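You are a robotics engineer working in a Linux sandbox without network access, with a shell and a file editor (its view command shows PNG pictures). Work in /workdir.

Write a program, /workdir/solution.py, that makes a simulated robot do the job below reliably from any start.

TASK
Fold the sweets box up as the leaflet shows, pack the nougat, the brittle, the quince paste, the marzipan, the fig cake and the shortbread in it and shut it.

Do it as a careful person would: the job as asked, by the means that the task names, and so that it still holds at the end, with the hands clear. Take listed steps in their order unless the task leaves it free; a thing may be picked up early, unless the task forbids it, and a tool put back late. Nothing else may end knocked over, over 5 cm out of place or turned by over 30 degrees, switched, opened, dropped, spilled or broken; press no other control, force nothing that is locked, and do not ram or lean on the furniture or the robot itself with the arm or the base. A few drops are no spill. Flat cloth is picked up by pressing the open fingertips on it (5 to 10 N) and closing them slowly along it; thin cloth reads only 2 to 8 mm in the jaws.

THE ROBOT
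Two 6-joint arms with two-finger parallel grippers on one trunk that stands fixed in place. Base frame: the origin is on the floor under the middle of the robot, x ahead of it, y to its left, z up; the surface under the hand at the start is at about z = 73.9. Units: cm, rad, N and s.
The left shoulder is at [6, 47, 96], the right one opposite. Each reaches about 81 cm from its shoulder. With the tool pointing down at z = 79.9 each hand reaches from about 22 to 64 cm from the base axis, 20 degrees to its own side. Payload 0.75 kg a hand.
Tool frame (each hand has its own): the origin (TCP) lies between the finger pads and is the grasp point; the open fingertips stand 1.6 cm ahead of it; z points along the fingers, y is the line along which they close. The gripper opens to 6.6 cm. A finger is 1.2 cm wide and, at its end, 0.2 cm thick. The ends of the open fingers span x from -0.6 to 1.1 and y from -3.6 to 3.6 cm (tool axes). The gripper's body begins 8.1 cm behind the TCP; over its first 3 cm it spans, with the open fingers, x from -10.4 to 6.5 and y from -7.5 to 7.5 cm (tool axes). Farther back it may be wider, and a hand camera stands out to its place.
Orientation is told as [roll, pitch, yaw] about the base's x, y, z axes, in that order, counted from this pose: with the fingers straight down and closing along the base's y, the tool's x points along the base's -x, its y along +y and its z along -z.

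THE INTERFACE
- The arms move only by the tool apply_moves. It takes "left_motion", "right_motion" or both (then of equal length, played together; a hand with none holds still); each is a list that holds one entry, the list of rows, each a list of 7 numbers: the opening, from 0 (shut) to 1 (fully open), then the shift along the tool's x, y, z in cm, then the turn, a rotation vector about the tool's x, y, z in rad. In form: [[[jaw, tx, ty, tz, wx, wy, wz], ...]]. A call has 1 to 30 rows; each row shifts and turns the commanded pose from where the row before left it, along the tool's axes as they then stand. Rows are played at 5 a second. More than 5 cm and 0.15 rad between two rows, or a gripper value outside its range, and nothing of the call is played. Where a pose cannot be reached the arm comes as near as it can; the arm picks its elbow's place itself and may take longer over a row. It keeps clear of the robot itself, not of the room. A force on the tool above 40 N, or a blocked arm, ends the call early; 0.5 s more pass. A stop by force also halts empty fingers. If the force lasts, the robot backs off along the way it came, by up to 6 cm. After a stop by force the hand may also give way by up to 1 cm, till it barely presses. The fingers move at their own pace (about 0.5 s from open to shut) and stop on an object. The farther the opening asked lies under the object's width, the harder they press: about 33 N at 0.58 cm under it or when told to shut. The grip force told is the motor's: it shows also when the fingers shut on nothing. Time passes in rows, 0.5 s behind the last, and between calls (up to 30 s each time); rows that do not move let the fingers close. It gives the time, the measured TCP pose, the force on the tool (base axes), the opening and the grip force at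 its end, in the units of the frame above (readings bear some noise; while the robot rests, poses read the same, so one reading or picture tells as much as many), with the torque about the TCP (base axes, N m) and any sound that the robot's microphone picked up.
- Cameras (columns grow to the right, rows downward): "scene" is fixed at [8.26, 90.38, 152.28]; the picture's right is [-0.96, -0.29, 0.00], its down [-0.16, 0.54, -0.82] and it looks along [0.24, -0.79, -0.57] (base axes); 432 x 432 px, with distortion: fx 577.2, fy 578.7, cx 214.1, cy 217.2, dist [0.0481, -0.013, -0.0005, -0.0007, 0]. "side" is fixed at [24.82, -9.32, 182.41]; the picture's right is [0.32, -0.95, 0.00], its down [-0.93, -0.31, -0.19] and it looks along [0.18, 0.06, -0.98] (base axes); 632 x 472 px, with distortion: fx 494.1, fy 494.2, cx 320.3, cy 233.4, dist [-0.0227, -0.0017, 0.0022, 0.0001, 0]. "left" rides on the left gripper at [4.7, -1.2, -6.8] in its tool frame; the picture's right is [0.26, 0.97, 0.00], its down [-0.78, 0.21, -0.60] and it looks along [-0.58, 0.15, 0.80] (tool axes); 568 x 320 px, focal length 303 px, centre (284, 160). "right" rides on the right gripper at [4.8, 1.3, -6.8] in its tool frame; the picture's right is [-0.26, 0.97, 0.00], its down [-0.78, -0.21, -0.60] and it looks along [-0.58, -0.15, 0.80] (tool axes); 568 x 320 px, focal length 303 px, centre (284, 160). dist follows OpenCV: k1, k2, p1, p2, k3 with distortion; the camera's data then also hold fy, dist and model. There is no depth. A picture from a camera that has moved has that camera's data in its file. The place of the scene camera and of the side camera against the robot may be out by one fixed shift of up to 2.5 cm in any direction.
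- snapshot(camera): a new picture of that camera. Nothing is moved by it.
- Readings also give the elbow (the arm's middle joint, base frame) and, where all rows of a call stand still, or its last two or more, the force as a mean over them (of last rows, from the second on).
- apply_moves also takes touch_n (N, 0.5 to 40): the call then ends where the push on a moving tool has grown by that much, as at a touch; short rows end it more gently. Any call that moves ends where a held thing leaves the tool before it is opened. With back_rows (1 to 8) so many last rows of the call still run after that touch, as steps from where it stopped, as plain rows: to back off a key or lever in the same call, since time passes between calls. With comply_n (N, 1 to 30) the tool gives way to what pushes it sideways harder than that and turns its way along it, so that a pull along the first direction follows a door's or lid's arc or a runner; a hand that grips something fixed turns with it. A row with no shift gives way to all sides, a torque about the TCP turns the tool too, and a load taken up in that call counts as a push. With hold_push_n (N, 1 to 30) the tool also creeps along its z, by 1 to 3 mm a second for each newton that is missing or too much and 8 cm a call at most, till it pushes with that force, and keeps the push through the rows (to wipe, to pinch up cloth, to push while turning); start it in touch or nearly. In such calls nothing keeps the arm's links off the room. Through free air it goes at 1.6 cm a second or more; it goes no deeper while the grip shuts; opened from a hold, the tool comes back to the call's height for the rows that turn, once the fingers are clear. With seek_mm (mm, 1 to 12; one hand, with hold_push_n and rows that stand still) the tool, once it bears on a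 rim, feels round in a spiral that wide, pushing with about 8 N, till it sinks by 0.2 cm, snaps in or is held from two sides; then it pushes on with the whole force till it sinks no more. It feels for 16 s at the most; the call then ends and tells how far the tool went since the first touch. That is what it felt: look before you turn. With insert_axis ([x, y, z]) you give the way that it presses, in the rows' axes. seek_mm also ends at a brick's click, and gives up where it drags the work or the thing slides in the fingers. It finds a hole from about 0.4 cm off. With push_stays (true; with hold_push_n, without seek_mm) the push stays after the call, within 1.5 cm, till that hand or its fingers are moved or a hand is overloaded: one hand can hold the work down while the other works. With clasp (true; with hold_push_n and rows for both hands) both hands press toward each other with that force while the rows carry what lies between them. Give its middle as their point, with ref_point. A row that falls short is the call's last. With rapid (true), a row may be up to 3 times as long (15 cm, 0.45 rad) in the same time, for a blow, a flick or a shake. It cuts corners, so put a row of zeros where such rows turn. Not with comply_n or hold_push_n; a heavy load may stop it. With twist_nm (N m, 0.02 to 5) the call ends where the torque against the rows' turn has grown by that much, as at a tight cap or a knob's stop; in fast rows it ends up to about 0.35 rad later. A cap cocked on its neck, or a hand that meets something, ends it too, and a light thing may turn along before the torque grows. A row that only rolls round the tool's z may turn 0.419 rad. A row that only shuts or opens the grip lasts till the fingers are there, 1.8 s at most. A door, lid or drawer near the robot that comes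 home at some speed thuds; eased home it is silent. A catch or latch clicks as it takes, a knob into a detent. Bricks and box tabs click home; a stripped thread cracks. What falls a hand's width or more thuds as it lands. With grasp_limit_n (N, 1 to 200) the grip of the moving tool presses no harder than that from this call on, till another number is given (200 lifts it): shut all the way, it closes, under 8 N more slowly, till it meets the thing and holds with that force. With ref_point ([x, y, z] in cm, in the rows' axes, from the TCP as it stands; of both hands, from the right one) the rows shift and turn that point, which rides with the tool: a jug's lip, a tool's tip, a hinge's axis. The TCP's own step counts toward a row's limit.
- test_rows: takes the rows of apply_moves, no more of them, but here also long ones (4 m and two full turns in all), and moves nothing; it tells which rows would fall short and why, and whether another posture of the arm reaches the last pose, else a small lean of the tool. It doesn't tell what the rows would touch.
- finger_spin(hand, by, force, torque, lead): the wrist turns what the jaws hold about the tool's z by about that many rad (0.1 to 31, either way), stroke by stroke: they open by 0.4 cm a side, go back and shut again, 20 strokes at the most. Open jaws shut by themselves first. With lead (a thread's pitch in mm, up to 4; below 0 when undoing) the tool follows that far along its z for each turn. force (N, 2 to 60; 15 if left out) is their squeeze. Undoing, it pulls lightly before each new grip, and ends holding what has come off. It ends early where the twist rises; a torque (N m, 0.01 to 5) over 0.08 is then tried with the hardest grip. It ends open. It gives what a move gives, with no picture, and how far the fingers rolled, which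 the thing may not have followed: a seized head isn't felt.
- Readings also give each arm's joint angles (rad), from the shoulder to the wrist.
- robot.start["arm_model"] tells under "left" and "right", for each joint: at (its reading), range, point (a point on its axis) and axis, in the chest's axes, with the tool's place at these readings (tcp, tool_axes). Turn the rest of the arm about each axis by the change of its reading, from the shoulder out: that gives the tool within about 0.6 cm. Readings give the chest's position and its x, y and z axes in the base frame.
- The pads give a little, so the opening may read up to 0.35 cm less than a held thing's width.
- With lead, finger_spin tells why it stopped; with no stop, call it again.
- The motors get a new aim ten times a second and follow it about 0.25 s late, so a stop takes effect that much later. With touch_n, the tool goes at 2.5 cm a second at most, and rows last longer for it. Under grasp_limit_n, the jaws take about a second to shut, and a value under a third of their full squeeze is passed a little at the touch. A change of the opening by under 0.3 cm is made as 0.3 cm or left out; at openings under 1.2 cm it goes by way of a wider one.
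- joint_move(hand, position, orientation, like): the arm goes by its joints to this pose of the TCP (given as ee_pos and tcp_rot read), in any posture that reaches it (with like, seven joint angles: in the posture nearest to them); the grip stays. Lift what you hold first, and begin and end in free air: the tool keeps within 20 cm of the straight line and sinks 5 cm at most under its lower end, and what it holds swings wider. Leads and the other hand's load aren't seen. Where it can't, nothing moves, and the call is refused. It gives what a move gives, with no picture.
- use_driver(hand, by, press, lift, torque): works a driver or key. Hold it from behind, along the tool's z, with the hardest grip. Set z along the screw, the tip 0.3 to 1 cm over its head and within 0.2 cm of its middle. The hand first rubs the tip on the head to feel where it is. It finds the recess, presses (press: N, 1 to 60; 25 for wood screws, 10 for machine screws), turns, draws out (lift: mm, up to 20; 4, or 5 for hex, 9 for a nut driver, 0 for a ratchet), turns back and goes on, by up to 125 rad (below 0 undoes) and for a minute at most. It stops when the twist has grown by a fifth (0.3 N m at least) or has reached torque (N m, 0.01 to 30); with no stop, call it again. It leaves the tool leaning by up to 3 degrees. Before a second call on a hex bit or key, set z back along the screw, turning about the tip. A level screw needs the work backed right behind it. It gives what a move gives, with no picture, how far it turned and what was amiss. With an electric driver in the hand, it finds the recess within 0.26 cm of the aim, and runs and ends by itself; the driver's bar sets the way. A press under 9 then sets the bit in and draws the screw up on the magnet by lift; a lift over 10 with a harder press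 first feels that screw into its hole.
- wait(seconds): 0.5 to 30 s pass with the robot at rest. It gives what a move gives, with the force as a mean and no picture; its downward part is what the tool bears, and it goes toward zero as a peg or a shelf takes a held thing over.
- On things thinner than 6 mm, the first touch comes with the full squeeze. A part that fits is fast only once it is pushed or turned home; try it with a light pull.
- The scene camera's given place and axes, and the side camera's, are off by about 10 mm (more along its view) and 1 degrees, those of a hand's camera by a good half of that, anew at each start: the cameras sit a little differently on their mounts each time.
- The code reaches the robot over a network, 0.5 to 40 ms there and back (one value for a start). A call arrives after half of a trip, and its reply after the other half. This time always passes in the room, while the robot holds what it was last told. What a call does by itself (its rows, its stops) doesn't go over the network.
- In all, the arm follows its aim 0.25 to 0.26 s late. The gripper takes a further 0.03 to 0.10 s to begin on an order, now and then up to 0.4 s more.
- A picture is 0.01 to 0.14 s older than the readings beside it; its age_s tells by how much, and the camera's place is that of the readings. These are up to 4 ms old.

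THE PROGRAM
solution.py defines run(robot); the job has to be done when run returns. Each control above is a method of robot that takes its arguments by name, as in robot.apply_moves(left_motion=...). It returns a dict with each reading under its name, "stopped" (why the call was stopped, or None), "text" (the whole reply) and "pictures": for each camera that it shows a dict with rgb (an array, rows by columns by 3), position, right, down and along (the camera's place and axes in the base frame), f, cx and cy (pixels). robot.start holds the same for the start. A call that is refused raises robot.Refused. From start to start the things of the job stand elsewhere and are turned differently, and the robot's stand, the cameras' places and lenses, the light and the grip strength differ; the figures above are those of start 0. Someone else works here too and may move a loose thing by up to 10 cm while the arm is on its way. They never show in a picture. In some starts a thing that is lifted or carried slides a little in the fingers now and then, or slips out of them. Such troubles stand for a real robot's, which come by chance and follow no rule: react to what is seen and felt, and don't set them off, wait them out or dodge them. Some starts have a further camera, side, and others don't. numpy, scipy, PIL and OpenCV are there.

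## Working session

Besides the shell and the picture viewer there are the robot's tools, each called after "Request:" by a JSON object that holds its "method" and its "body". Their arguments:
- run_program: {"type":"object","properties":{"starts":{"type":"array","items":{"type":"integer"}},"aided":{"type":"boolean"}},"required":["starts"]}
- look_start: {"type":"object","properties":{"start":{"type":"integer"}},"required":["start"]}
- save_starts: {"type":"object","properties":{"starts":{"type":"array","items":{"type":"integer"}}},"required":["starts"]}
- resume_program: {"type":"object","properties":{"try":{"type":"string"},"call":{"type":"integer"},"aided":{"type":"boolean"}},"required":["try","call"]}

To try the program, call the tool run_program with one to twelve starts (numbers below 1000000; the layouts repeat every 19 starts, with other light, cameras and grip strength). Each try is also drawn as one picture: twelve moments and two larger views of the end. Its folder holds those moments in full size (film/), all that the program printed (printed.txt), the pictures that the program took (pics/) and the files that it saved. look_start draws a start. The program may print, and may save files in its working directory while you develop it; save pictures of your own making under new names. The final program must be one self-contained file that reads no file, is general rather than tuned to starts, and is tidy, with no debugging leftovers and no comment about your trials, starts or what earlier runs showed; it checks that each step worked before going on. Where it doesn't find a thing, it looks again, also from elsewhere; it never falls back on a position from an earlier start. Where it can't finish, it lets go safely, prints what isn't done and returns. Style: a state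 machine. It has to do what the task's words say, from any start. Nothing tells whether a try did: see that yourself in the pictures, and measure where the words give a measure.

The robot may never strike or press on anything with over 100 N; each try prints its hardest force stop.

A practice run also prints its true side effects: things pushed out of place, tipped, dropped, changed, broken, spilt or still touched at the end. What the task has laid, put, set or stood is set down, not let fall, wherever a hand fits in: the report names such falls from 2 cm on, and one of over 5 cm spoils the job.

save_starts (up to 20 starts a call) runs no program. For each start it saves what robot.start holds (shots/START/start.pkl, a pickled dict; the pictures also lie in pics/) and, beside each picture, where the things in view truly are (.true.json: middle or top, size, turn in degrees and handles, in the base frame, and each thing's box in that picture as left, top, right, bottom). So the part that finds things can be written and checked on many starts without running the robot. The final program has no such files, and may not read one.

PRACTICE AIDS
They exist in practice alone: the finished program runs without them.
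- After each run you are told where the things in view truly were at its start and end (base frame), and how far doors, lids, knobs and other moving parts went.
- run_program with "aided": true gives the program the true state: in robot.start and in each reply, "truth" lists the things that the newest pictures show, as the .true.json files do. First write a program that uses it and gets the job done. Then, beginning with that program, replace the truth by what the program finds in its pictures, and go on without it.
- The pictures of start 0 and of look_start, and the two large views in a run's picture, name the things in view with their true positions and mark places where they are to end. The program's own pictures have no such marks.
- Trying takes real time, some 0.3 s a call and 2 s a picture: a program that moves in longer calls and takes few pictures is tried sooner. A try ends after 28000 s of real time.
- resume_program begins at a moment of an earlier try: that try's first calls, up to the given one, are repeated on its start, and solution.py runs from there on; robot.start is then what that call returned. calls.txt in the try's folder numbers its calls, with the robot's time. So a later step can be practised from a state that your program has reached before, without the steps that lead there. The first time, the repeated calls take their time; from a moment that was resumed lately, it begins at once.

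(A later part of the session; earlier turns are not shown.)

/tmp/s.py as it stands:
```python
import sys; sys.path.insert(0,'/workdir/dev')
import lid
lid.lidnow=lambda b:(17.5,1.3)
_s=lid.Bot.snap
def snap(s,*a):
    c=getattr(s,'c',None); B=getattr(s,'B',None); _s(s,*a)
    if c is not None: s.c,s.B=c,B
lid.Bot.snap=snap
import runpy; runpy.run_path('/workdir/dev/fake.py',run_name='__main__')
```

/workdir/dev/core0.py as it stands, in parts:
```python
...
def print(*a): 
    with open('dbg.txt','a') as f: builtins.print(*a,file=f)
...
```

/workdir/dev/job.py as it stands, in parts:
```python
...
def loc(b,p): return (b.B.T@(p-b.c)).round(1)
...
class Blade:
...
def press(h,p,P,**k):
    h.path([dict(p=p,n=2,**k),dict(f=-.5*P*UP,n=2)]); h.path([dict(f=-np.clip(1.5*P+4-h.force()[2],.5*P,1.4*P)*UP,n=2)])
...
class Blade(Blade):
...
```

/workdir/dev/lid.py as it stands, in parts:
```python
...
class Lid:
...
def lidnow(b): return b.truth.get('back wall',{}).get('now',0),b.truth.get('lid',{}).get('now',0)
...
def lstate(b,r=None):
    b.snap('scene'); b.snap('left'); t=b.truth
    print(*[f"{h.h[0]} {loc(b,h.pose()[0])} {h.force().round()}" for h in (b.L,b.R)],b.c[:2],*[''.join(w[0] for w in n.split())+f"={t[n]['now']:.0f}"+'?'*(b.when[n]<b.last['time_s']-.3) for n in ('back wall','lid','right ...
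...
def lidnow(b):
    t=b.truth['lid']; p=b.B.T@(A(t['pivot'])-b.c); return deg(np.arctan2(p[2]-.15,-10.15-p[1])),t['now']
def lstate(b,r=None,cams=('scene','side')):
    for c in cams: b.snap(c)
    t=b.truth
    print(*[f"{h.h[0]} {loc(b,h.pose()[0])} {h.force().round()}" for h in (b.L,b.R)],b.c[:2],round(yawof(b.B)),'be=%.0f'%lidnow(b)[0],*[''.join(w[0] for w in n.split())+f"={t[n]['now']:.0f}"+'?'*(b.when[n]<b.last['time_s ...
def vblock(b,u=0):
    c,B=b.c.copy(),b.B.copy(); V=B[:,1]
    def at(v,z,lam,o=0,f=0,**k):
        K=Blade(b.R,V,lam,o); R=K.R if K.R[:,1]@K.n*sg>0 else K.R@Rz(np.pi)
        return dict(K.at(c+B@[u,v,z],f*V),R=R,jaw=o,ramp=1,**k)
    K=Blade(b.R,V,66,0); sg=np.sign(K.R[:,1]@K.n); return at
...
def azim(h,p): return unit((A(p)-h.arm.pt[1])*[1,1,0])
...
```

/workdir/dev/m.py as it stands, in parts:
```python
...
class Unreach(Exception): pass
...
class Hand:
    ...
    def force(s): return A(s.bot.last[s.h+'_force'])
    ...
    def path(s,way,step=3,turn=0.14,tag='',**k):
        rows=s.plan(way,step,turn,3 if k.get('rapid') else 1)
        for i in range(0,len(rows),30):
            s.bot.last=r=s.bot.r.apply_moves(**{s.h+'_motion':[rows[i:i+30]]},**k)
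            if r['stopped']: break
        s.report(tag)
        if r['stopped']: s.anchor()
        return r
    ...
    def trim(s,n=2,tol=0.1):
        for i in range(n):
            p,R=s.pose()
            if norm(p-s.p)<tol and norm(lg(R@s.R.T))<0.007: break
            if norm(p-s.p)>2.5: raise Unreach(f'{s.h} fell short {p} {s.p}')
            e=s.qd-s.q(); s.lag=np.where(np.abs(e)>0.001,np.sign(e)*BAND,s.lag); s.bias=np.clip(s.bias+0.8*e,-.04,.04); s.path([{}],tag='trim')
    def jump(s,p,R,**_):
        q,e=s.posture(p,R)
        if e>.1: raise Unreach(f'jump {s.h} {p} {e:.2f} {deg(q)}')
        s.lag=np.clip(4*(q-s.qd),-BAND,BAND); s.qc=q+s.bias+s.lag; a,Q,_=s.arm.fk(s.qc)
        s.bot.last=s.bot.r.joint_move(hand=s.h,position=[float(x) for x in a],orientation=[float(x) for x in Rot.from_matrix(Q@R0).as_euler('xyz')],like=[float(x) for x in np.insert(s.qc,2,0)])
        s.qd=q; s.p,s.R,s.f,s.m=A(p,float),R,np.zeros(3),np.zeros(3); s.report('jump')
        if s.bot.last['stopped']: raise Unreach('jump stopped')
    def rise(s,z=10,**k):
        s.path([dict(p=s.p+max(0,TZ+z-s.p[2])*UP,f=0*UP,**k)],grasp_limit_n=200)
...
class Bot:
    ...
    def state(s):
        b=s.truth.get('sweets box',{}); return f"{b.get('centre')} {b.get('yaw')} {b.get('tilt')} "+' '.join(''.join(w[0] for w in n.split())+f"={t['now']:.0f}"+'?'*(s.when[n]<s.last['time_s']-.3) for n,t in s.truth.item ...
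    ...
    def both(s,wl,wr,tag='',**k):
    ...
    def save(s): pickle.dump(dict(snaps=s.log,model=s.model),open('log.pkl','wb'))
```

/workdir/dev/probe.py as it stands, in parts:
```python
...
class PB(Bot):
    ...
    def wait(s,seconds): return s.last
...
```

Request:
{"method": "resume_program", "body": {"try": "073_start17", "call": 720, "aided": true}}

```text
start 17: the program ran to its end; ended at 834 s after 58 calls; force stops 0; side effects: sweets box lid is still touched; picture: runs/083_start17/film.png
truly, at the start (base frame, cm): sweets box middle [41.2, -15.1, 74.0], turned -179.0 degrees; nougat middle [28.4, 10.8, 74.8], turned 5.0 degrees; sweets box inside top [41.2, -15.3, 74.2], turned -179.0 degrees; brittle middle [29.3, 21.3, 74.8], turned -24.0 degrees; quince paste middle [39.0, 9.9, 74.8], turned -4.0 degrees; marzipan middle [40.4, 23.0, 74.8], turned -30.0 degrees; fig cake middle [56.7, 9.2, 74.8], turned 20.0 degrees; shortbread middle [48.5, 11.5, 74.8], turned 36.0 degrees; sweets box inner wall middle [40.9, 3.0, 74.0], turned to 0.0 degrees (shut 90.0, open 0.0); sweets box right side middle [28.6, -15.4, 74.0], turned to 0.0 degrees (shut 90.0, open 0.0); sweets box wall top middle [40.9, 0.3, 74.0], turned to -0.0 degrees (shut 90.0, open 0.0); sweets box right front ear middle [28.4, -2.6, 74.0], turned to -0.0 degrees (shut 90.0, open 0.0); sweets box front wall middle [41.0, -2.5, 74.0], turned to -0.0 degrees (shut 90.0, open 0.0); sweets box right back ear middle [28.8, -27.9, 74.0], turned to 0.0 degrees (shut 90.0, open 0.0); sweets box back wall middle [41.4, -27.8, 74.0], turned to -0.0 degrees (shut 90.0, open 0.0); sweets box left side middle [53.8, -14.9, 74.0], turned to 0.0 degrees (shut 90.0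, open 0.0)
truly, at the end (base frame, cm): sweets box middle [30.5, -5.1, 74.0], turned -161.0 degrees; nougat middle [28.4, 10.8, 74.8], turned 5.0 degrees; sweets box inside top [30.6, -5.3, 74.2], turned -161.0 degrees; brittle middle [29.3, 21.3, 74.8], turned -24.0 degrees; quince paste middle [39.0, 9.9, 74.8], turned -4.0 degrees; marzipan middle [40.4, 23.0, 74.8], turned -30.0 degrees; fig cake middle [56.7, 9.2, 74.8], turned 20.0 degrees; shortbread middle [48.5, 11.5, 74.8], turned 36.0 degrees; sweets box lid middle [37.1, -24.8, 83.2], turned to 33.6 degrees (shut 90.0, open 0.0); sweets box inner wall middle [27.5, 3.9, 76.6], turned to 90.8 degrees (shut 90.0, open 0.0); sweets box wall top middle [27.4, 4.2, 79.0], turned to 88.3 degrees (shut 90.0, open 0.0); sweets box front wall middle [27.3, 4.6, 76.5], turned to 89.4 degrees (shut 90.0, open 0.0); sweets box back wall middle [34.5, -17.0, 74.8], turned to 18.6 degrees (shut 90.0, open 0.0); sweets box right side middle [20.9, -8.3, 76.5], turned to 89.2 degrees (shut 90.0, open 0.0); sweets box left side middle [40.2, -1.9, 76.5], turned to 89.0 degrees (shut 90.0, open 0.0); sweets box right lid wing middle [27.6, -26.6, 84.7], turned to 92.9 degrees (shut 90.0, open 0.0)
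truly, parts that move: sweets box inner wall turns from 90 (shut) to 0 (open) degrees: 0 at the start, 0 to 108.4 on the way, 90.8 at the end; sweets box right side turns from 90 (shut) to 0 (open) degrees: 0 at the start, 0 to 89.2 on the way, 89.2 at the end; sweets box wall top turns from 90 (shut) to 0 (open) degrees: -0 at the start, -0 to 90.4 on the way, 88.3 at the end; sweets box right front ear turns from 90 (shut) to 0 (open) degrees: -0 at the start, -0 to -0 on the way, -0 at the end; sweets box front wall turns from 90 (shut) to 0 (open) degrees: -0 at the start, -0 to 90.5 on the way, 89.4 at the end; sweets box right back ear turns from 90 (shut) to 0 (open) degrees: 0 at the start, 0 to 81.6 on the way, 81.5 at the end; sweets box back wall turns from 90 (shut) to 0 (open) degrees: -0 at the start, -0 to 18.6 on the way, 18.6 at the end; sweets box left side turns from 90 (shut) to 0 (open) degrees: 0 at the start, 0 to 89.2 on the way, 89 at the end
l [-0.   9.7  2.3] [-1.  4.  4.] r [ -0.  -27.1  26. ] [ 1. -0. -3.] [ 33.1 -14.7] 14 be=7 la=22 lf=81 wt=72 rbe=82 lbe=78 
l [0.1 9.7 2.3] [-1.  1.  4.] r [ 8.7 10.8  5.6] [ 1. -5.  8.] 0.85 fw=90 wt=72 iw=108 rs=88 ls=88 []
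l [0.1 9.7 2.3] [-2. -0.  4.] r [ 8.6 10.4  5.1] [ 3.  1. 16.] 0.83 fw=90 wt=72 iw=108 rs=88 ls=88 []
l [0.1 9.7 2.2] [-5.  2. -1.] r [ 8.6 10.3  5. ] [ 5.  4. 28.] 0.85 fw=90 wt=72 iw=108 rs=88 ls=88 []
l [0.1 9.7 2.3] [ 1. -3.  3.] r [ 8.5 10.4  5. ] [-1. -0. -1.] 0.86 fw=90 wt=74 iw=106 rs=89 ls=88 ['stopped in row 3 (right hand): the arm was blocked (hand on the other arm); the ']
l [-0.1  9.8  2.3] [-1.  5.  0.] r [ 8.6 10.4  5. ] [-1. -1. -0.] 1.26 fw=90 wt=74 iw=105 rs=89 ls=88 
l [ 0.  10.   6.7] [ 0. -1. -3.] r [ 8.6 10.4  5. ] [-2. -1.  0.] 2.96 fw=90 wt=74 iw=105 rs=89 ls=88 
l [-0.2  8.7 10.4] [ 1. -2.  1.] r [ 6.6 10.7 11.6] [ 2.  2. -1.] [ 33.4 -15.3] 18 be=-7 la=40 lf=81? wt=74 rbe=82 lbe=78 
l [-1.2  8.5  5.2] [ 0. -4. 21.] r [ 6.4 10.9 11.4] [1. 0. 0.] [ 33.4 -15.3] 18 be=-7 la=40 lf=81? wt=76 rbe=82 lbe=78 []
l [-1.2  8.6  5. ] [ 1. -3. 31.] r [ 6.4 10.8 11.4] [1. 0. 0.] [ 33.4 -15.2] 18 be=-6 la=38 lf=81? wt=90 rbe=82 lbe=78 []
l [-0.3  8.8  5.1] [ 0. -4. 13.] r [ 6.3 10.6 11.4] [ 0. -0. -0.] [ 33.4 -15. ] 18 be=-3 la=34 lf=81? wt=89 rbe=82 lbe=78 
l [-0.5 -0.3  3.2] [-1.  0.  1.] r [ -0.7 -20.2   4.5] [ 4. -1. -5.] [30.5 -5.1] 19 be=19 la=34 rlw=93 lf=81? wt=88 rbe=82? lbe=78? []
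FAIL box moved
[30.5, -5.1, 74.0] -161.0 0 iw=91 wt=88 fw=89 ls=89 rs=89 lf=81? lbe=78? rbe=82? bw=19 l=34 rlw=93
```

```bash
cd /workdir && grep -v snap runs/083_start17/dbg.txt | cut -c1-230 | sed -n '8,40p'; sed -n '735,780p' runs/083_start17/calls.txt | awk '{printf "%s %s %s; ",$1,$2,substr($4,1,1)}'
```

```text
796.6 r  [38.4 -2.3 79. ] e [ 0.2 -0.5 -0.3] [-3.1 -1.1  0.8] F [ 3.  1. 16.] 4 j 0.0 19.5
797.9 r  [38.3 -2.5 78.9] e [ 0.2 -0.7 -0.4] [-5.1 -1.8  1.6] F [ 5.  4. 28.] -1 j 0.0 19.3
799.3 r  [38.3 -2.8 78.9] e [ 0.2 -1.  -0.3] [-6.5 -2.3  2. ] F [-1. -0. -1.] 3 j 0.0 19.8 stopped in row 3 (right hand): the arm was blocked (hand on the other arm); the commanded pose is now the measured one
801.4 l  [30.3 -6.  76.2] e [-0.5 -0.7 -0. ] [-1.  -0.5  5. ] F [-3.  5.  1.] 1 j 1.26 0.2
802.7 l  [30.3 -6.  76.2] e [-0.5 -0.7 -0. ] [-1.  -0.5  5. ] F [-1.  5.  0.] 0 j 1.26 0.3
804.5 l  [30.3 -5.8 80.6] e [-0.4 -0.5 -0.8] [-0.4 -0.4  5. ] F [ 0. -1. -3.] 0 j 2.96 0.1
806.1 r  [37.2 -2.1 83.9] e [-1.6  1.6  0.6] [ 0.9 -1.1  2.4] F [  5.   7. -10.] 2 j 0.0 19.4
807.6 r  [36.4 -3.1 85.5] e [ -2.4   0.6 -14.4] [-3.7  3.2  4. ] F [ 2.  2. -1.] 1 j 0.0 19.6 stopped in row 5 (right hand): the arm was blocked (hand on the other arm); the commanded pose is now the measured one
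808.7 l  [29.9 -2.7 86.3] e [-0.9 -1.4  0.9] [-2.6 -1.2  4.3] F [ 3. -9. -1.] 1 j 0.0 19.6
811.2 l jump [28.8 -5.1 81.7] e [-0.3  0.4 -1.6] [ 1.8  0.8 -0.2] F [ 1. -5. -3.] 0 j 0.0 19.4
812.0 l  [29.7 -6.7 80.1] e [-0.1  0.8 -1.1] [1.2 0.6 0.2] F [-1.  5.  1.] 1 j 0.0 20.2
812.7 l trim [29.7 -7.3 80.6] e [-0.1  0.1 -0.7] [ 0.6  0.4 -0. ] F [-0.  1. -3.] 0 j 0.0 19.6
813.5 l trim [29.8 -7.4 81.1] e [-0.  -0.  -0.2] [0.2 0.  0.1] F [ 3. -5. -4.] 0 j 0.0 19.9
815.0 l  [29.7 -7.5 79.2] e [-0.1 -0.1 -0.1] [ 0.5 -0.  -0.1] F [-2.  5.  7.] 1 j 0.0 19.5
816.2 l  [29.6 -7.6 79.1] e [-0.2 -0.1 -0.2] [ 1.8  0.1 -0.6] F [ 0. -4. 21.] 0 j 0.0 18.8
817.4 l  [29.5 -7.4 78.9] e [-0.3  0.1 -0.3] [ 2.8  0.3 -0.7] F [ 1. -3. 31.] 0 j 0.0 19.7
818.8 l  [29.1 -6.8 81. ] e [-0.3 -0.4 -0.3] [-0.   0.1 -0.3] F [ 1. -5. -3.] 0 j 0.0 19.6
820.0 l  [30.4 -6.9 81.6] e [-0.3 -0.1  0. ] [-0.2 -0.3 -0.7] F [-2.  4.  1.] 0 j 0.0 19.5
820.9 l trim [30.6 -6.9 81.6] e [-0.  -0.1  0. ] [ 0.2 -0.2 -0.2] F [-2.  5.  1.] 0 j 0.0 19.7
822.9 l  [30.4 -6.7 79. ] e [-0.3  0.1 -0.1] [ 0.8  0.5 -0.4] F [ 0. -4. 13.] 0 j 0.0 19.9
824.5 r  [34.8 -2.  97.1] e [-1.5  1.   1.2] [ 1.4 -0.6  1.2] F [ 1.  0. -2.] 14 j 0.0 19.6
826.5 r jump [ 45.9 -51.7  91. ] e [0.2 1.2 0.6] [-0.3 -0.4  1.6] F [-6.  3.  0.] 13 j 0.0 19.2
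828.5 r  [ 42.8 -42.2  81.8] e [0.2 1.2 0.4] [-0.4 -0.3  2.1] F [ 5. -2. -4.] 14 j 0.0 19.4
829.2 r trim [ 42.6 -43.1  81.6] e [0.  0.3 0.2] [-0.1 -0.1  0.1] F [ 1. -2.  2.] 14 j 0.0 19.0
830.0 r trim [ 42.6 -43.2  81.5] e [0.  0.1 0.1] [ 0.1 -0.2 -0. ] F [-4.  3.  2.] 12 j 0.0 19.6
834.1 r  [ 36.4 -24.4  78.4] e [-0.2  0.4  0.2] [ 0.4 -0.1  0. ] F [ 4. -1. -5.] 1 j 0.0 19.4
735 797.9 s; 736 797.9 s; 737 799.3 a; 738 799.4 s; 739 799.4 s; 740 801.4 a; 741 802.7 a; 742 802.7 s; 743 802.8 s; 744 804.5 a; 745 804.5 s; 746 804.6 s; 747 806.1 a; 748 807.6 a; 749 807.6 s; 750 807.7 s; 751 808.7 a; 752 811.2 j; 753 812.0 a; 754 812.7 a; 755 813.5 a; 756 815.0 a; 757 816.2 a; 758 816.2 s; 759 816.2 s; 760 817.4 a; 761 817.4 s; 762 817.5 s; 763 818.8 a; 764 820.0 a; 765 820.9 a; 766 822.9 a; 767 822.9 s; 768 822.9 s; 769 824.5 a; 770 826.5 j; 771 828.5 a; 772 829.2 a; 773 830.0 a; 774 834.1 a; 775 834.2 s; 776 834.2 s; 777 834.2 s; 778 834.3 s; 
```

View /workdir/runs/083_start17/film.png

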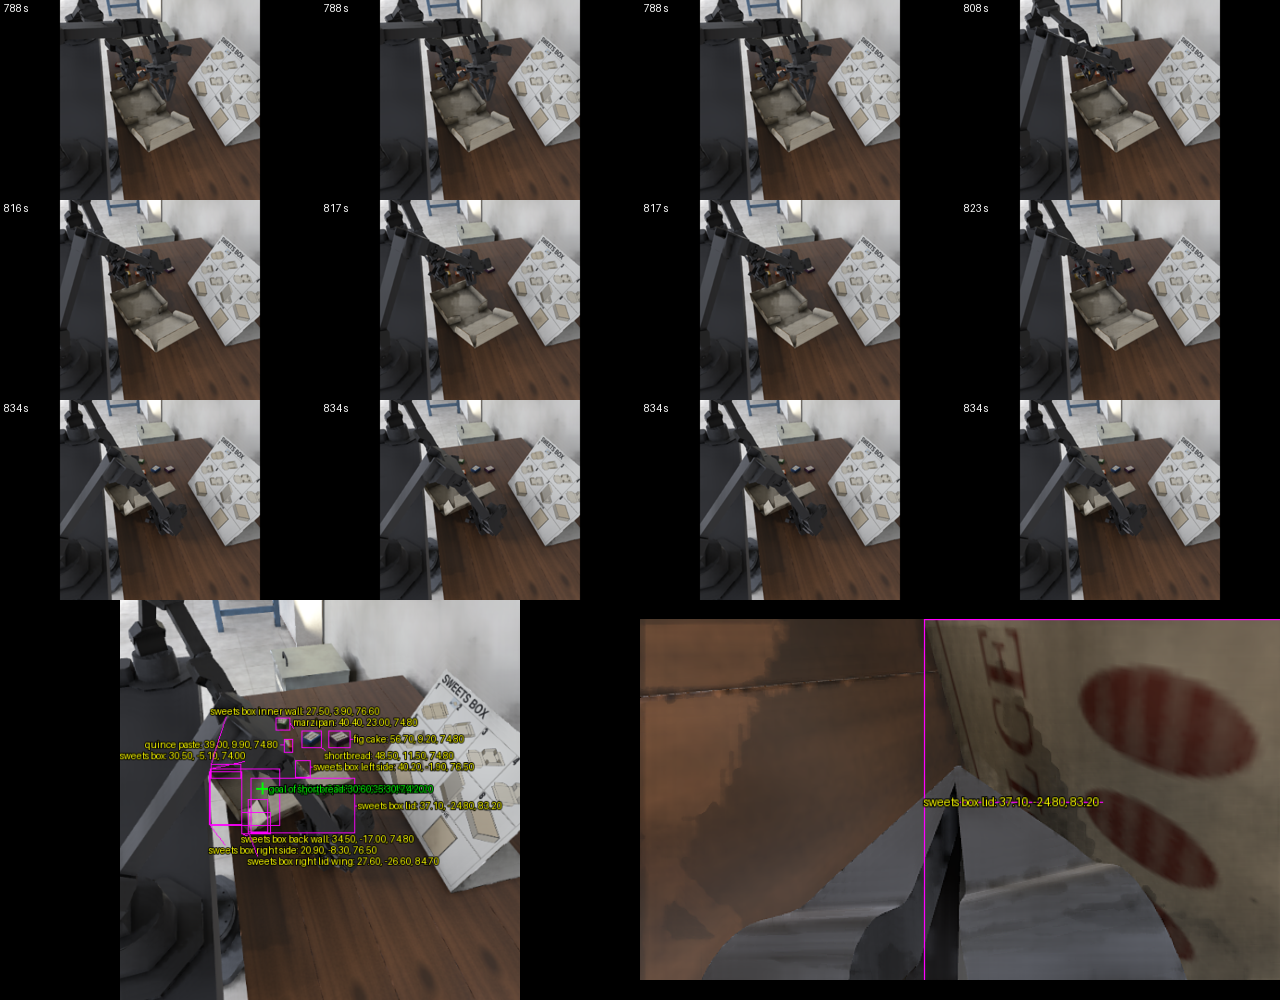

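```bash
cd /workdir && cat >> dev/lid.py <<'E'
def shut(b):
    L,R=b.L,b.R; c0=b.c.copy(); V=b.B[:,1]
    t=b.W(0,10.5,3.6); K=Blade(L,azim(L,t),38,0); L.path([dict(f=O),K.at(t+4*UP+2*V,jaw=0),K.at(t+1.5*V)]); L.trim(); L.path([K.at(t,n=3)]); lstate(b)
    at=vblock(b); be,la=lidnow(b); e=Lid(b,be,la); t=loc(b,e.H+16.5*e.e-1.5*e.n); R.rise(22,jaw=0)
    R.jump(**at(t[1]-10,t[2]+9,66)); R.path([at(t[1]-10,t[2],66),at(t[1],t[2],66)]); R.trim()
    def step(way):
        lstate(b,R.path(way))
        if norm(b.c-c0)>3: raise Unreach('box moved')
        if R.force()[2]>18: raise Unreach('jam')
    step([at(-24,13,66),at(-18,13,66),at(-15.5,9,66,n=3),at(-14.5,4.3,66,n=4),at(-10.4,4.2,66,f=2,n=6)]); step([at(-10.4,4.2,66,6.6,f=2,n=5),at(-10.4,4.2,26,6.6,f=2,n=8)])
    step([at(-10.7,4.2,24,6.6,f=0,n=3)])
    t=b.W(0,9.0,5.1); L.path([K.at(t+3*V-UP),K.at(t+2*V+1.5*UP),K.at(t+1.5*UP),K.at(t,n=3),K.at(t,-4*UP,n=2)]); lstate(b)
    for lam in (19,15): step([at(-10.6,4.2,lam,6.6,f=0,n=4)])
    L.path([dict(f=O,n=2),dict(p=L.p+2*UP+2*V,n=2)]); lstate(b); step([at(-10.4,4.2,8,6.6,f=0,n=4)])
    t=b.W(0,7.5,5.3); K=Blade(L,azim(L,t),38,0); L.path([K.at(t+3*UP)]); L.trim(); lstate(b,L.path([K.at(t,n=3),K.at(t,-4*UP,n=2)]))
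    for P in (10,18): lstate(b,L.path([K.at(t,-P*UP,n=3)]))
    R.path([dict(p=R.p-2*V+3*UP,f=O,n=3),dict(p=R.p-2*V+12*UP)]); lstate(b); L.path([K.at(t,n=2),K.at(t+2*UP,n=4),K.at(t+8*UP+6*V)]); b.last=b.r.wait(seconds=5); lstate(b,b.last)
E
cat > solution.py <<'E'
import sys,time; sys.path.insert(0,'/workdir/dev')
from lid import *
import lid
def run(robot):
    b=Bot(robot,17); L=b.L; R=b.R; L.jaw=0; R.jaw=0
    try:
        L.path([dict(p=L.p+2*UP)]); R.path([dict(p=R.p+[3,-12,3])]); lstate(b); shut(b)
    except (Unreach,robot.Refused) as e: print('FAIL',e)
    finally: b.snap('scene'); b.snap('right'); print(b.state()); b.save()
E
python3 /tmp/s.py 083_start17 -5 | cut -c1-150 | tail -2
```

```text
[33.4, -15.0, 74.3] -162.0 1 iw=90 wt=89 fw=89 ls=89 rs=89 lf=81 lbe=78 rbe=82 bw=6
sim s 40.19999999999993
```

Request:
{"method": "resume_program", "body": {"try": "083_start17", "call": 769, "aided": true}}

```text
start 17: the program ran to its end; ended at 842 s after 20 calls; force stops 0; side effects: sweets box roll is still touched; sweets box lid is still touched; picture: runs/084_start17/film.png
truly, at the start (base frame, cm): sweets box middle [41.2, -15.1, 74.0], turned -179.0 degrees; nougat middle [28.4, 10.8, 74.8], turned 5.0 degrees; sweets box inside top [41.2, -15.3, 74.2], turned -179.0 degrees; brittle middle [29.3, 21.3, 74.8], turned -24.0 degrees; quince paste middle [39.0, 9.9, 74.8], turned -4.0 degrees; marzipan middle [40.4, 23.0, 74.8], turned -30.0 degrees; fig cake middle [56.7, 9.2, 74.8], turned 20.0 degrees; shortbread middle [48.5, 11.5, 74.8], turned 36.0 degrees; sweets box inner wall middle [40.9, 3.0, 74.0], turned to 0.0 degrees (shut 90.0, open 0.0); sweets box right side middle [28.6, -15.4, 74.0], turned to 0.0 degrees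 (shut 90.0, open 0.0); sweets box wall top middle [40.9, 0.3, 74.0], turned to -0.0 degrees (shut 90.0, open 0.0); sweets box right front ear middle [28.4, -2.6, 74.0], turned to -0.0 degrees (shut 90.0, open 0.0); sweets box front wall middle [41.0, -2.5, 74.0], turned to -0.0 degrees (shut 90.0, open 0.0); sweets box right back ear middle [28.8, -27.9, 74.0], turned to 0.0 degrees (shut 90.0, open 0.0); sweets box back wall middle [41.4, -27.8, 74.0], turned to -0.0 degrees (shut 90.0, open 0.0); sweets box left side middle [53.8, -14.9, 74.0], turned to 0.0 degrees (shut 90.0, open 0.0)
truly, at the end (base frame, cm): sweets box middle [30.9, -7.3, 74.0], turned -162.0 degrees; nougat middle [28.4, 10.8, 74.8], turned 5.0 degrees; sweets box inside top [31.0, -7.5, 74.2], turned -162.0 degrees; brittle middle [29.3, 21.3, 74.8], turned -24.0 degrees; quince paste middle [39.0, 9.9, 74.8], turned -4.0 degrees; marzipan middle [40.4, 23.0, 74.8], turned -30.0 degrees; fig cake middle [56.7, 9.2, 74.8], turned 20.0 degrees; shortbread middle [48.5, 11.5, 74.8], turned 36.0 degrees; sweets box inner wall middle [28.1, 1.8, 76.5], turned to 85.5 degrees (shut 90.0, open 0.0); sweets box wall top middle [28.0, 2.1, 78.9], turned to 94.8 degrees (shut 90.0, open 0.0); sweets box front wall middle [27.9, 2.4, 76.5], turned to 89.5 degrees (shut 90.0, open 0.0); sweets box back wall middle [34.7, -19.4, 74.0], turned to -0.0 degrees (shut 90.0, open 0.0); sweets box right back ear middle [26.9, -19.3, 76.5], turned to 81.1 degrees (shut 90.0, open 0.0); sweets box left front ear middle [34.9, 4.3, 76.5], turned to 89.6 degrees (shut 90.0, open 0.0); sweets box left back ear middle [41.2, -15.0, 76.5], turned to 77.3 degrees (shut 90.0, open 0.0); sweets box right side middle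 [21.2, -10.4, 76.5], turned to 89.8 degrees (shut 90.0, open 0.0)
truly, parts that move: sweets box inner wall turns from 90 (shut) to 0 (open) degrees: 0 at the start, 0 to 108.4 on the way, 85.5 at the end; sweets box right side turns from 90 (shut) to 0 (open) degrees: 0 at the start, 0 to 89.8 on the way, 89.8 at the end; sweets box wall top turns from 90 (shut) to 0 (open) degrees: -0 at the start, -0 to 94.8 on the way, 94.8 at the end; sweets box right front ear turns from 90 (shut) to 0 (open) degrees: -0 at the start, -0 to -0 on the way, -0 at the end; sweets box front wall turns from 90 (shut) to 0 (open) degrees: -0 at the start, -0 to 90.6 on the way, 89.5 at the end; sweets box right back ear turns from 90 (shut) to 0 (open) degrees: 0 at the start, 0 to 81.6 on the way, 81.1 at the end; sweets box back wall turns from 90 (shut) to 0 (open) degrees: -0 at the start, -0 to 6.8 on the way, -0 at the end; sweets box left side turns from 90 (shut) to 0 (open) degrees: 0 at the start, 0 to 89.8 on the way, 89.8 at the end
l [-0.2  8.7  5. ] [ 3. -5.  1.] r [ 4.7 -1.5 27. ] [ 6.  4. -1.] [ 32.9 -14. ] 17 be=21 la=9 wt=89 rbe=82 lbe=78 
l [-0.2  6.   3.7] [-1.  6. 27.] r [ 4.7 -5.7 27.1] [ 4.  2. -0.] [31.6 -9.9] 16 be=21 la=9 wt=94 rbe=81 lbe=78 
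l [0.1 3.9 2.2] [ 1.  0. 19.] r [ -0.7 -11.8   4.5] [2. 0. 0.] [30.9 -7.3] 18 be=21 la=9 wt=95 rbe=81 lbe=77 []
FAIL box moved
[30.9, -7.3, 74.0] -162.0 0 wt=95 fw=90 iw=86 ls=90 rs=90 rbe=81 lbe=77 lfe=90
```

```bash
cd /workdir && cat > solution.py <<'E'
import sys,time; sys.path.insert(0,'/workdir/dev')
from lid import *
import lid
def run(robot):
    b=Bot(robot,17); L=b.L; R=b.R; L.jaw=0; R.jaw=0
    try:
        L.path([dict(p=L.p+[0,2,2])]); R.path([dict(p=R.p+[2,-3,12]),dict(p=R.p+[4,-14,17])]); lstate(b); lid.lidnow=lambda b,f=lidnow:f(b) if 'lid' in b.truth else (6,21); shut(b)
    except (Unreach,robot.Refused) as e: print('FAIL',e)
    finally: b.snap('scene'); b.snap('right'); print(b.state()); b.save()
E
python3 /tmp/s.py 083_start17 -7 | cut -c1-150 | tail -2
```

```text
[33.4, -15.2, 74.6] -162.0 3 iw=90 wt=90 fw=90 ls=89 rs=89 lf=81 lbe=78 rbe=82 bw=6
sim s 40.60000000000002
```

Request:
{"method": "resume_program", "body": {"try": "083_start17", "call": 763, "aided": true}}

```text
start 17: the program ran to its end; ended at 866 s after 60 calls; force stops 0; side effects: sweets box lid is still touched; picture: runs/085_start17/film.png
truly, at the start (base frame, cm): sweets box middle [41.2, -15.1, 74.0], turned -179.0 degrees; nougat middle [28.4, 10.8, 74.8], turned 5.0 degrees; sweets box inside top [41.2, -15.3, 74.2], turned -179.0 degrees; brittle middle [29.3, 21.3, 74.8], turned -24.0 degrees; quince paste middle [39.0, 9.9, 74.8], turned -4.0 degrees; marzipan middle [40.4, 23.0, 74.8], turned -30.0 degrees; fig cake middle [56.7, 9.2, 74.8], turned 20.0 degrees; shortbread middle [48.5, 11.5, 74.8], turned 36.0 degrees; sweets box inner wall middle [40.9, 3.0, 74.0], turned to 0.0 degrees (shut 90.0, open 0.0); sweets box right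 side middle [28.6, -15.4, 74.0], turned to 0.0 degrees (shut 90.0, open 0.0); sweets box wall top middle [40.9, 0.3, 74.0], turned to -0.0 degrees (shut 90.0, open 0.0); sweets box right front ear middle [28.4, -2.6, 74.0], turned to -0.0 degrees (shut 90.0, open 0.0); sweets box front wall middle [41.0, -2.5, 74.0], turned to -0.0 degrees (shut 90.0, open 0.0); sweets box right back ear middle [28.8, -27.9, 74.0], turned to 0.0 degrees (shut 90.0, open 0.0); sweets box back wall middle [41.4, -27.8, 74.0], turned to -0.0 degrees (shut 90.0, open 0.0); sweets box left side middle [53.8, -14.9, 74.0], turned to 0.0 degrees (shut 90.0, open 0.0)
truly, at the end (base frame, cm): sweets box middle [33.0, -12.8, 74.1], turned -157.0 degrees; nougat middle [28.4, 10.8, 74.8], turned 5.0 degrees; sweets box inside top [33.1, -12.9, 74.2], turned -157.0 degrees; brittle middle [29.3, 21.3, 74.8], turned -24.0 degrees; quince paste middle [39.0, 9.9, 74.8], turned -4.0 degrees; marzipan middle [40.4, 23.0, 74.8], turned -30.0 degrees; fig cake middle [56.7, 9.2, 74.8], turned 20.0 degrees; shortbread middle [48.5, 11.5, 74.8], turned 36.0 degrees; sweets box lid middle [36.8, -21.5, 87.2], turned to 55.6 degrees (shut 90.0, open 0.0); sweets box lid flap middle [35.3, -17.8, 98.1], turned to -4.5 degrees (shut 90.0, open 0.0); sweets box wall top middle [29.2, -3.7, 79.1], turned to 73.5 degrees (shut 90.0, open 0.0); sweets box right lid wing middle [27.2, -23.4, 86.8], turned to 92.9 degrees (shut 90.0, open 0.0); sweets box inner wall middle [29.4, -4.0, 76.8], turned to 105.4 degrees (shut 90.0, open 0.0); sweets box front wall middle [29.1, -3.4, 76.6], turned to 89.7 degrees (shut 90.0, open 0.0); sweets box left lid wing middle [44.9, -16.0, 86.7], turned to 93.2 degrees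 (shut 90.0, open 0.0); sweets box back wall middle [37.5, -23.4, 76.1], turned to 55.2 degrees (shut 90.0, open 0.0)
truly, parts that move: sweets box inner wall turns from 90 (shut) to 0 (open) degrees: 0 at the start, 0 to 108.4 on the way, 105.4 at the end; sweets box right side turns from 90 (shut) to 0 (open) degrees: 0 at the start, 0 to 89.2 on the way, 89.1 at the end; sweets box wall top turns from 90 (shut) to 0 (open) degrees: -0 at the start, -0 to 90.4 on the way, 73.5 at the end; sweets box right front ear turns from 90 (shut) to 0 (open) degrees: -0 at the start, -0 to -0 on the way, -0 at the end; sweets box front wall turns from 90 (shut) to 0 (open) degrees: -0 at the start, -0 to 90.5 on the way, 89.7 at the end; sweets box right back ear turns from 90 (shut) to 0 (open) degrees: 0 at the start, 0 to 90 on the way, 90 at the end; sweets box back wall turns from 90 (shut) to 0 (open) degrees: -0 at the start, -0 to 90.6 on the way, 55.2 at the end; sweets box left side turns from 90 (shut) to 0 (open) degrees: 0 at the start, 0 to 89.2 on the way, 89.1 at the end
l [-0.7 11.5  9.5] [ 2. -4. -4.] r [ 5.7 -4.1 28. ] [ 3.  1. -2.] [ 33.4 -15.2] 18 be=21 la=9 wt=89 rbe=82 lbe=78 
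l [-0.3 10.4  3.7] [-2.  5.  1.] r [ 5.6 -4.1 28.2] [ 2.  1. -1.] [ 33.4 -15.2] 18 be=6 la=21 wt=89 rbe=82 lbe=78 
l [-0.3 10.2  3.2] [-5. 14.  6.] r [ -0.9 -14.6   4.8] [  8. -18.  -1.] [ 34.2 -14.2] 23 be=49 la=34 rlw=93 wt=79 rbe=82 lbe=80 []
l [-0.3 10.   3.2] [-2.  4. -0.] r [-0.7 -7.4  6.4] [ 2. -2. -2.] [ 33.7 -14.4] 20 be=90 la=64 rlw=93 llw=93 lf=81 wt=73 rbe=90 lbe=90 []
l [-0.2 10.   3.2] [-2.  3.  1.] r [-0.7 -8.1  6.2] [0. 1. 0.] [ 33.7 -14.4] 20 be=89 la=65 rlw=93 llw=93 lf=81 wt=73 rbe=90? lbe=90? []
l [-0.2  8.9  5.3] [-0.  1.  5.] r [-0.6 -8.2  6.2] [ 1. -0. -0.] [ 33.7 -14.4] 20 be=90 la=64 rlw=93 llw=93 lf=81 wt=73 rbe=90? lbe=90? 
l [-0.2  8.9  5.3] [-1.  1.  6.] r [-0.6 -8.1  6. ] [-3. -2.  2.] [ 33.7 -14.4] 20 be=90 la=69 rlw=93 llw=93 lf=83 wt=73 rbe=90? lbe=90? []
l [-0.1  8.9  5.3] [-1.  1.  6.] r [-0.5 -8.2  6.1] [-7. -8. 14.] [ 33.7 -14.4] 20 be=91 la=71 rlw=93 llw=93 lf=87 wt=73 rbe=90? lbe=90? []
l [-0.  10.6  7. ] [ 3. -6. -3.] r [-0.8 -8.2  6. ] [-2. -2.  3.] [ 33.7 -14. ] 21 be=90 la=71 rlw=93 llw=93 lf=84 wt=73 rbe=90? lbe=90? 
l [-0.  10.6  7. ] [ 2. -6. -3.] r [-0.9 -8.2  5.3] [-5. -3.  8.] [ 33.7 -14. ] 21 be=91 la=83 rlw=93 llw=93 lf=62 wt=73 rbe=90? lbe=90? []
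l [-0.2  7.2  5.9] [-0. -1.  8.] r [-1.  -8.1  5. ] [-2. -1.  2.] [ 33.8 -14. ] 21 be=90 la=88 rlw=93 llw=93? lf=20 wt=73 rbe=90? lbe=90? []
l [-0.2  7.2  5.8] [ 4. -7. 14.] r [-1.  -8.1  5. ] [-3. -2.  2.] [ 33.7 -14. ] 21 be=91 la=88 rlw=93 llw=93? lf=17 wt=73 rbe=90? lbe=90? []
l [-0.3  7.1  5.4] [ 3. -8. 20.] r [-0.9 -8.7  5. ] [-1. -1.  0.] [ 33.5 -13.5] 21 be=90 la=89 rlw=93 llw=93 lf=-38 wt=74 rbe=90? lbe=90? []
l [-0.2  7.2  5.4] [ 4. -8. 20.] r [ -1.2 -10.5  17. ] [ 0.  0. -4.] [ 33.5 -13.5] 21 be=90 la=89 rlw=93 llw=93 lf=-39 wt=74 rbe=90? lbe=90? 
l [ 0.8 11.8 13.4] [ 1. -3. -2.] r [ -1.3 -11.3  17.2] [ 1.  0. -2.] [ 33.  -12.8] 23 be=55 la=56 rlw=93 llw=93 lf=-4 wt=74 rbe=90? lbe=90? []
[33.0, -12.8, 74.1] -157.0 0 wt=74 fw=90 iw=105 rs=89? ls=89? rbe=90? lbe=90? bw=55 l=56 rlw=93 lf=-4 llw=93
```

```bash
cd /workdir
cat >> dev/lid.py <<'E'
def shut(b):
    L,R=b.L,b.R; c0=b.c.copy(); V=b.B[:,1]
    t=b.W(0,10.5,1.0); K=Blade(L,azim(L,t),50,0); L.path([dict(f=O),K.at(t+6*UP+3*V,jaw=0),K.at(t+1.5*V+UP)]); L.trim(); L.path([K.at(t,n=3)]); lstate(b)
    at=vblock(b); be,la=lidnow(b); e=Lid(b,be,la); t=loc(b,e.H+16.5*e.e-1.5*e.n); R.rise(22,jaw=0)
    R.jump(**at(t[1]-10,t[2]+9,64)); R.path([at(t[1]-10,t[2],64),at(t[1],t[2],64)]); R.trim()
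    def step(r):
        lstate(b,r)
        if norm(b.c-c0)>3: raise Unreach('box moved')
        if R.force()[2]>18: raise Unreach('jam')
    step(R.path([at(-24,13,64),at(-19.5,13,64),at(-18,7,62,n=3),at(-15.5,2,60,n=4),at(-14,1.6,60,n=2)]))
    step(R.path([at(-10.4-4.1*cs(a)[0],.1+4.1*cs(a)[1],60,f=2) for a in np.linspace(30,90,7)]+[{}])); step(R.path([at(-10.4,4.2,60,6.6,f=2,n=5),at(-10.4,4.2,26,6.6,f=2,n=8)]))
    step(R.path([at(-10.6,4.2,21,6.6,f=0,n=3)])); la=lidnow(b)[1]
    def tuck(la,d=0,r=2.0): return K.at(b.W(0,-10.15+19.3*cs(la)[1]+d,max(5.7,5.05+19.3*cs(la)[0]-r)))
    w=tuck(la,3.5); L.path([K.at(b.W(0,13,2)),w]); L.trim(); step(L.path([dict(tuck(la,-.1),n=5)]))
    for l,lam in ((la+(82-la)/2,21-(82-la)/2),(82,21-(82-la))): step(b.both([dict(tuck(l,0),n=4)],[at(-10.6,4.2,lam,6.6,n=4)]))
    step(L.path([K.at(b.W(0,12,8),n=3)])); step(R.path([at(-10.4,4.2,8,6.6,f=0,n=4)]))
    t=b.W(0,7.5,5.3); K=Blade(L,azim(L,t),38,0); L.path([K.at(t+3*UP)]); L.trim(); lstate(b,L.path([K.at(t,n=3),K.at(t,-4*UP,n=2)]))
    for P in (10,18): lstate(b,L.path([K.at(t,-P*UP,n=3)]))
    R.path([dict(p=R.p-2*V+3*UP,f=O,n=3),dict(p=R.p-2*V+12*UP)]); lstate(b); L.path([K.at(t,n=2),K.at(t+2*UP,n=4),K.at(t+8*UP+6*V)]); b.last=b.r.wait(seconds=5); lstate(b,b.last)
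E
sed -i 's/lid.lidnow=lambda b:(17.5,1.3)/lid.lidnow=lambda b:(6,21) if b.R.jaw<3 else (90,70)/' /tmp/s.py; sed -i "s/lid.lidnow=lambda b,f=lidnow:f(b) if 'lid' in b.truth else (6,21)/lid.lidnow=lambda b,f=lidnow:f(b) if 'lid' in b.truth or R.jaw>3 else (6,21)/" solution.py; python3 /tmp/s.py 083_start17 -7 | cut -c1-150 | tail -12
```

```text
l [-0.   7.8  9.3] [ 1. -3. 31.] r [ 0.5 -7.3  6. ] [1. 0. 0.] [ 33.4 -15.2] 18 be=90 la=70 lf=81 wt=90 rbe=82 lbe=78 []
l [0.  8.8 7. ] [ 1. -3. 31.] r [ 0.3 -7.2  5.3] [1. 0. 0.] [ 33.4 -15.2] 18 be=90 la=70 lf=81 wt=90 rbe=82 lbe=78 []
l [0.  9.2 5. ] [ 1. -3. 31.] r [-0.  -7.2  4.4] [1. 0. 0.] [ 33.4 -15.2] 18 be=90 la=70 lf=81 wt=90 rbe=82 lbe=78 []
l [ 0.  11.9  8.6] [ 1. -3. 31.] r [-0.  -7.2  4.4] [1. 0. 0.] [ 33.4 -15.2] 18 be=90 la=70 lf=81 wt=90 rbe=82 lbe=78 []
l [ 0.  11.9  8.6] [ 1. -3. 31.] r [-0.  -7.   4.4] [1. 0. 0.] [ 33.4 -15.2] 18 be=90 la=70 lf=81 wt=90 rbe=82 lbe=78 []
l [-0.1  8.3  3.7] [ 1. -3. 31.] r [-0.  -7.   4.4] [1. 0. 0.] [ 33.4 -15.2] 18 be=90 la=70 lf=81 wt=90 rbe=82 lbe=78 []
l [-0.2  9.2  2.4] [ 1. -3. 31.] r [-0.  -7.   4.4] [1. 0. 0.] [ 33.4 -15.2] 18 be=90 la=70 lf=81 wt=90 rbe=82 lbe=78 []
l [-0.3 10.5  0.7] [ 1. -3. 31.] r [-0.  -7.   4.4] [1. 0. 0.] [ 33.4 -15.2] 18 be=90 la=70 lf=81 wt=90 rbe=82 lbe=78 []
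l [-0.3 10.5  0.7] [ 1. -3. 31.] r [ 0.2 -9.  17.3] [1. 0. 0.] [ 33.4 -15.2] 18 be=90 la=70 lf=81 wt=90 rbe=82 lbe=78 
l [ 0.  13.5 13.7] [ 1. -3. 31.] r [ 0.2 -9.  17.3] [1. 0. 0.] [ 33.4 -15.2] 18 be=90 la=70 lf=81 wt=90 rbe=82 lbe=78 []
[33.4, -15.2, 74.6] -162.0 3 iw=90 wt=90 fw=90 ls=89 rs=89 lf=81 lbe=78 rbe=82 bw=6
sim s 42.19999999999993
```

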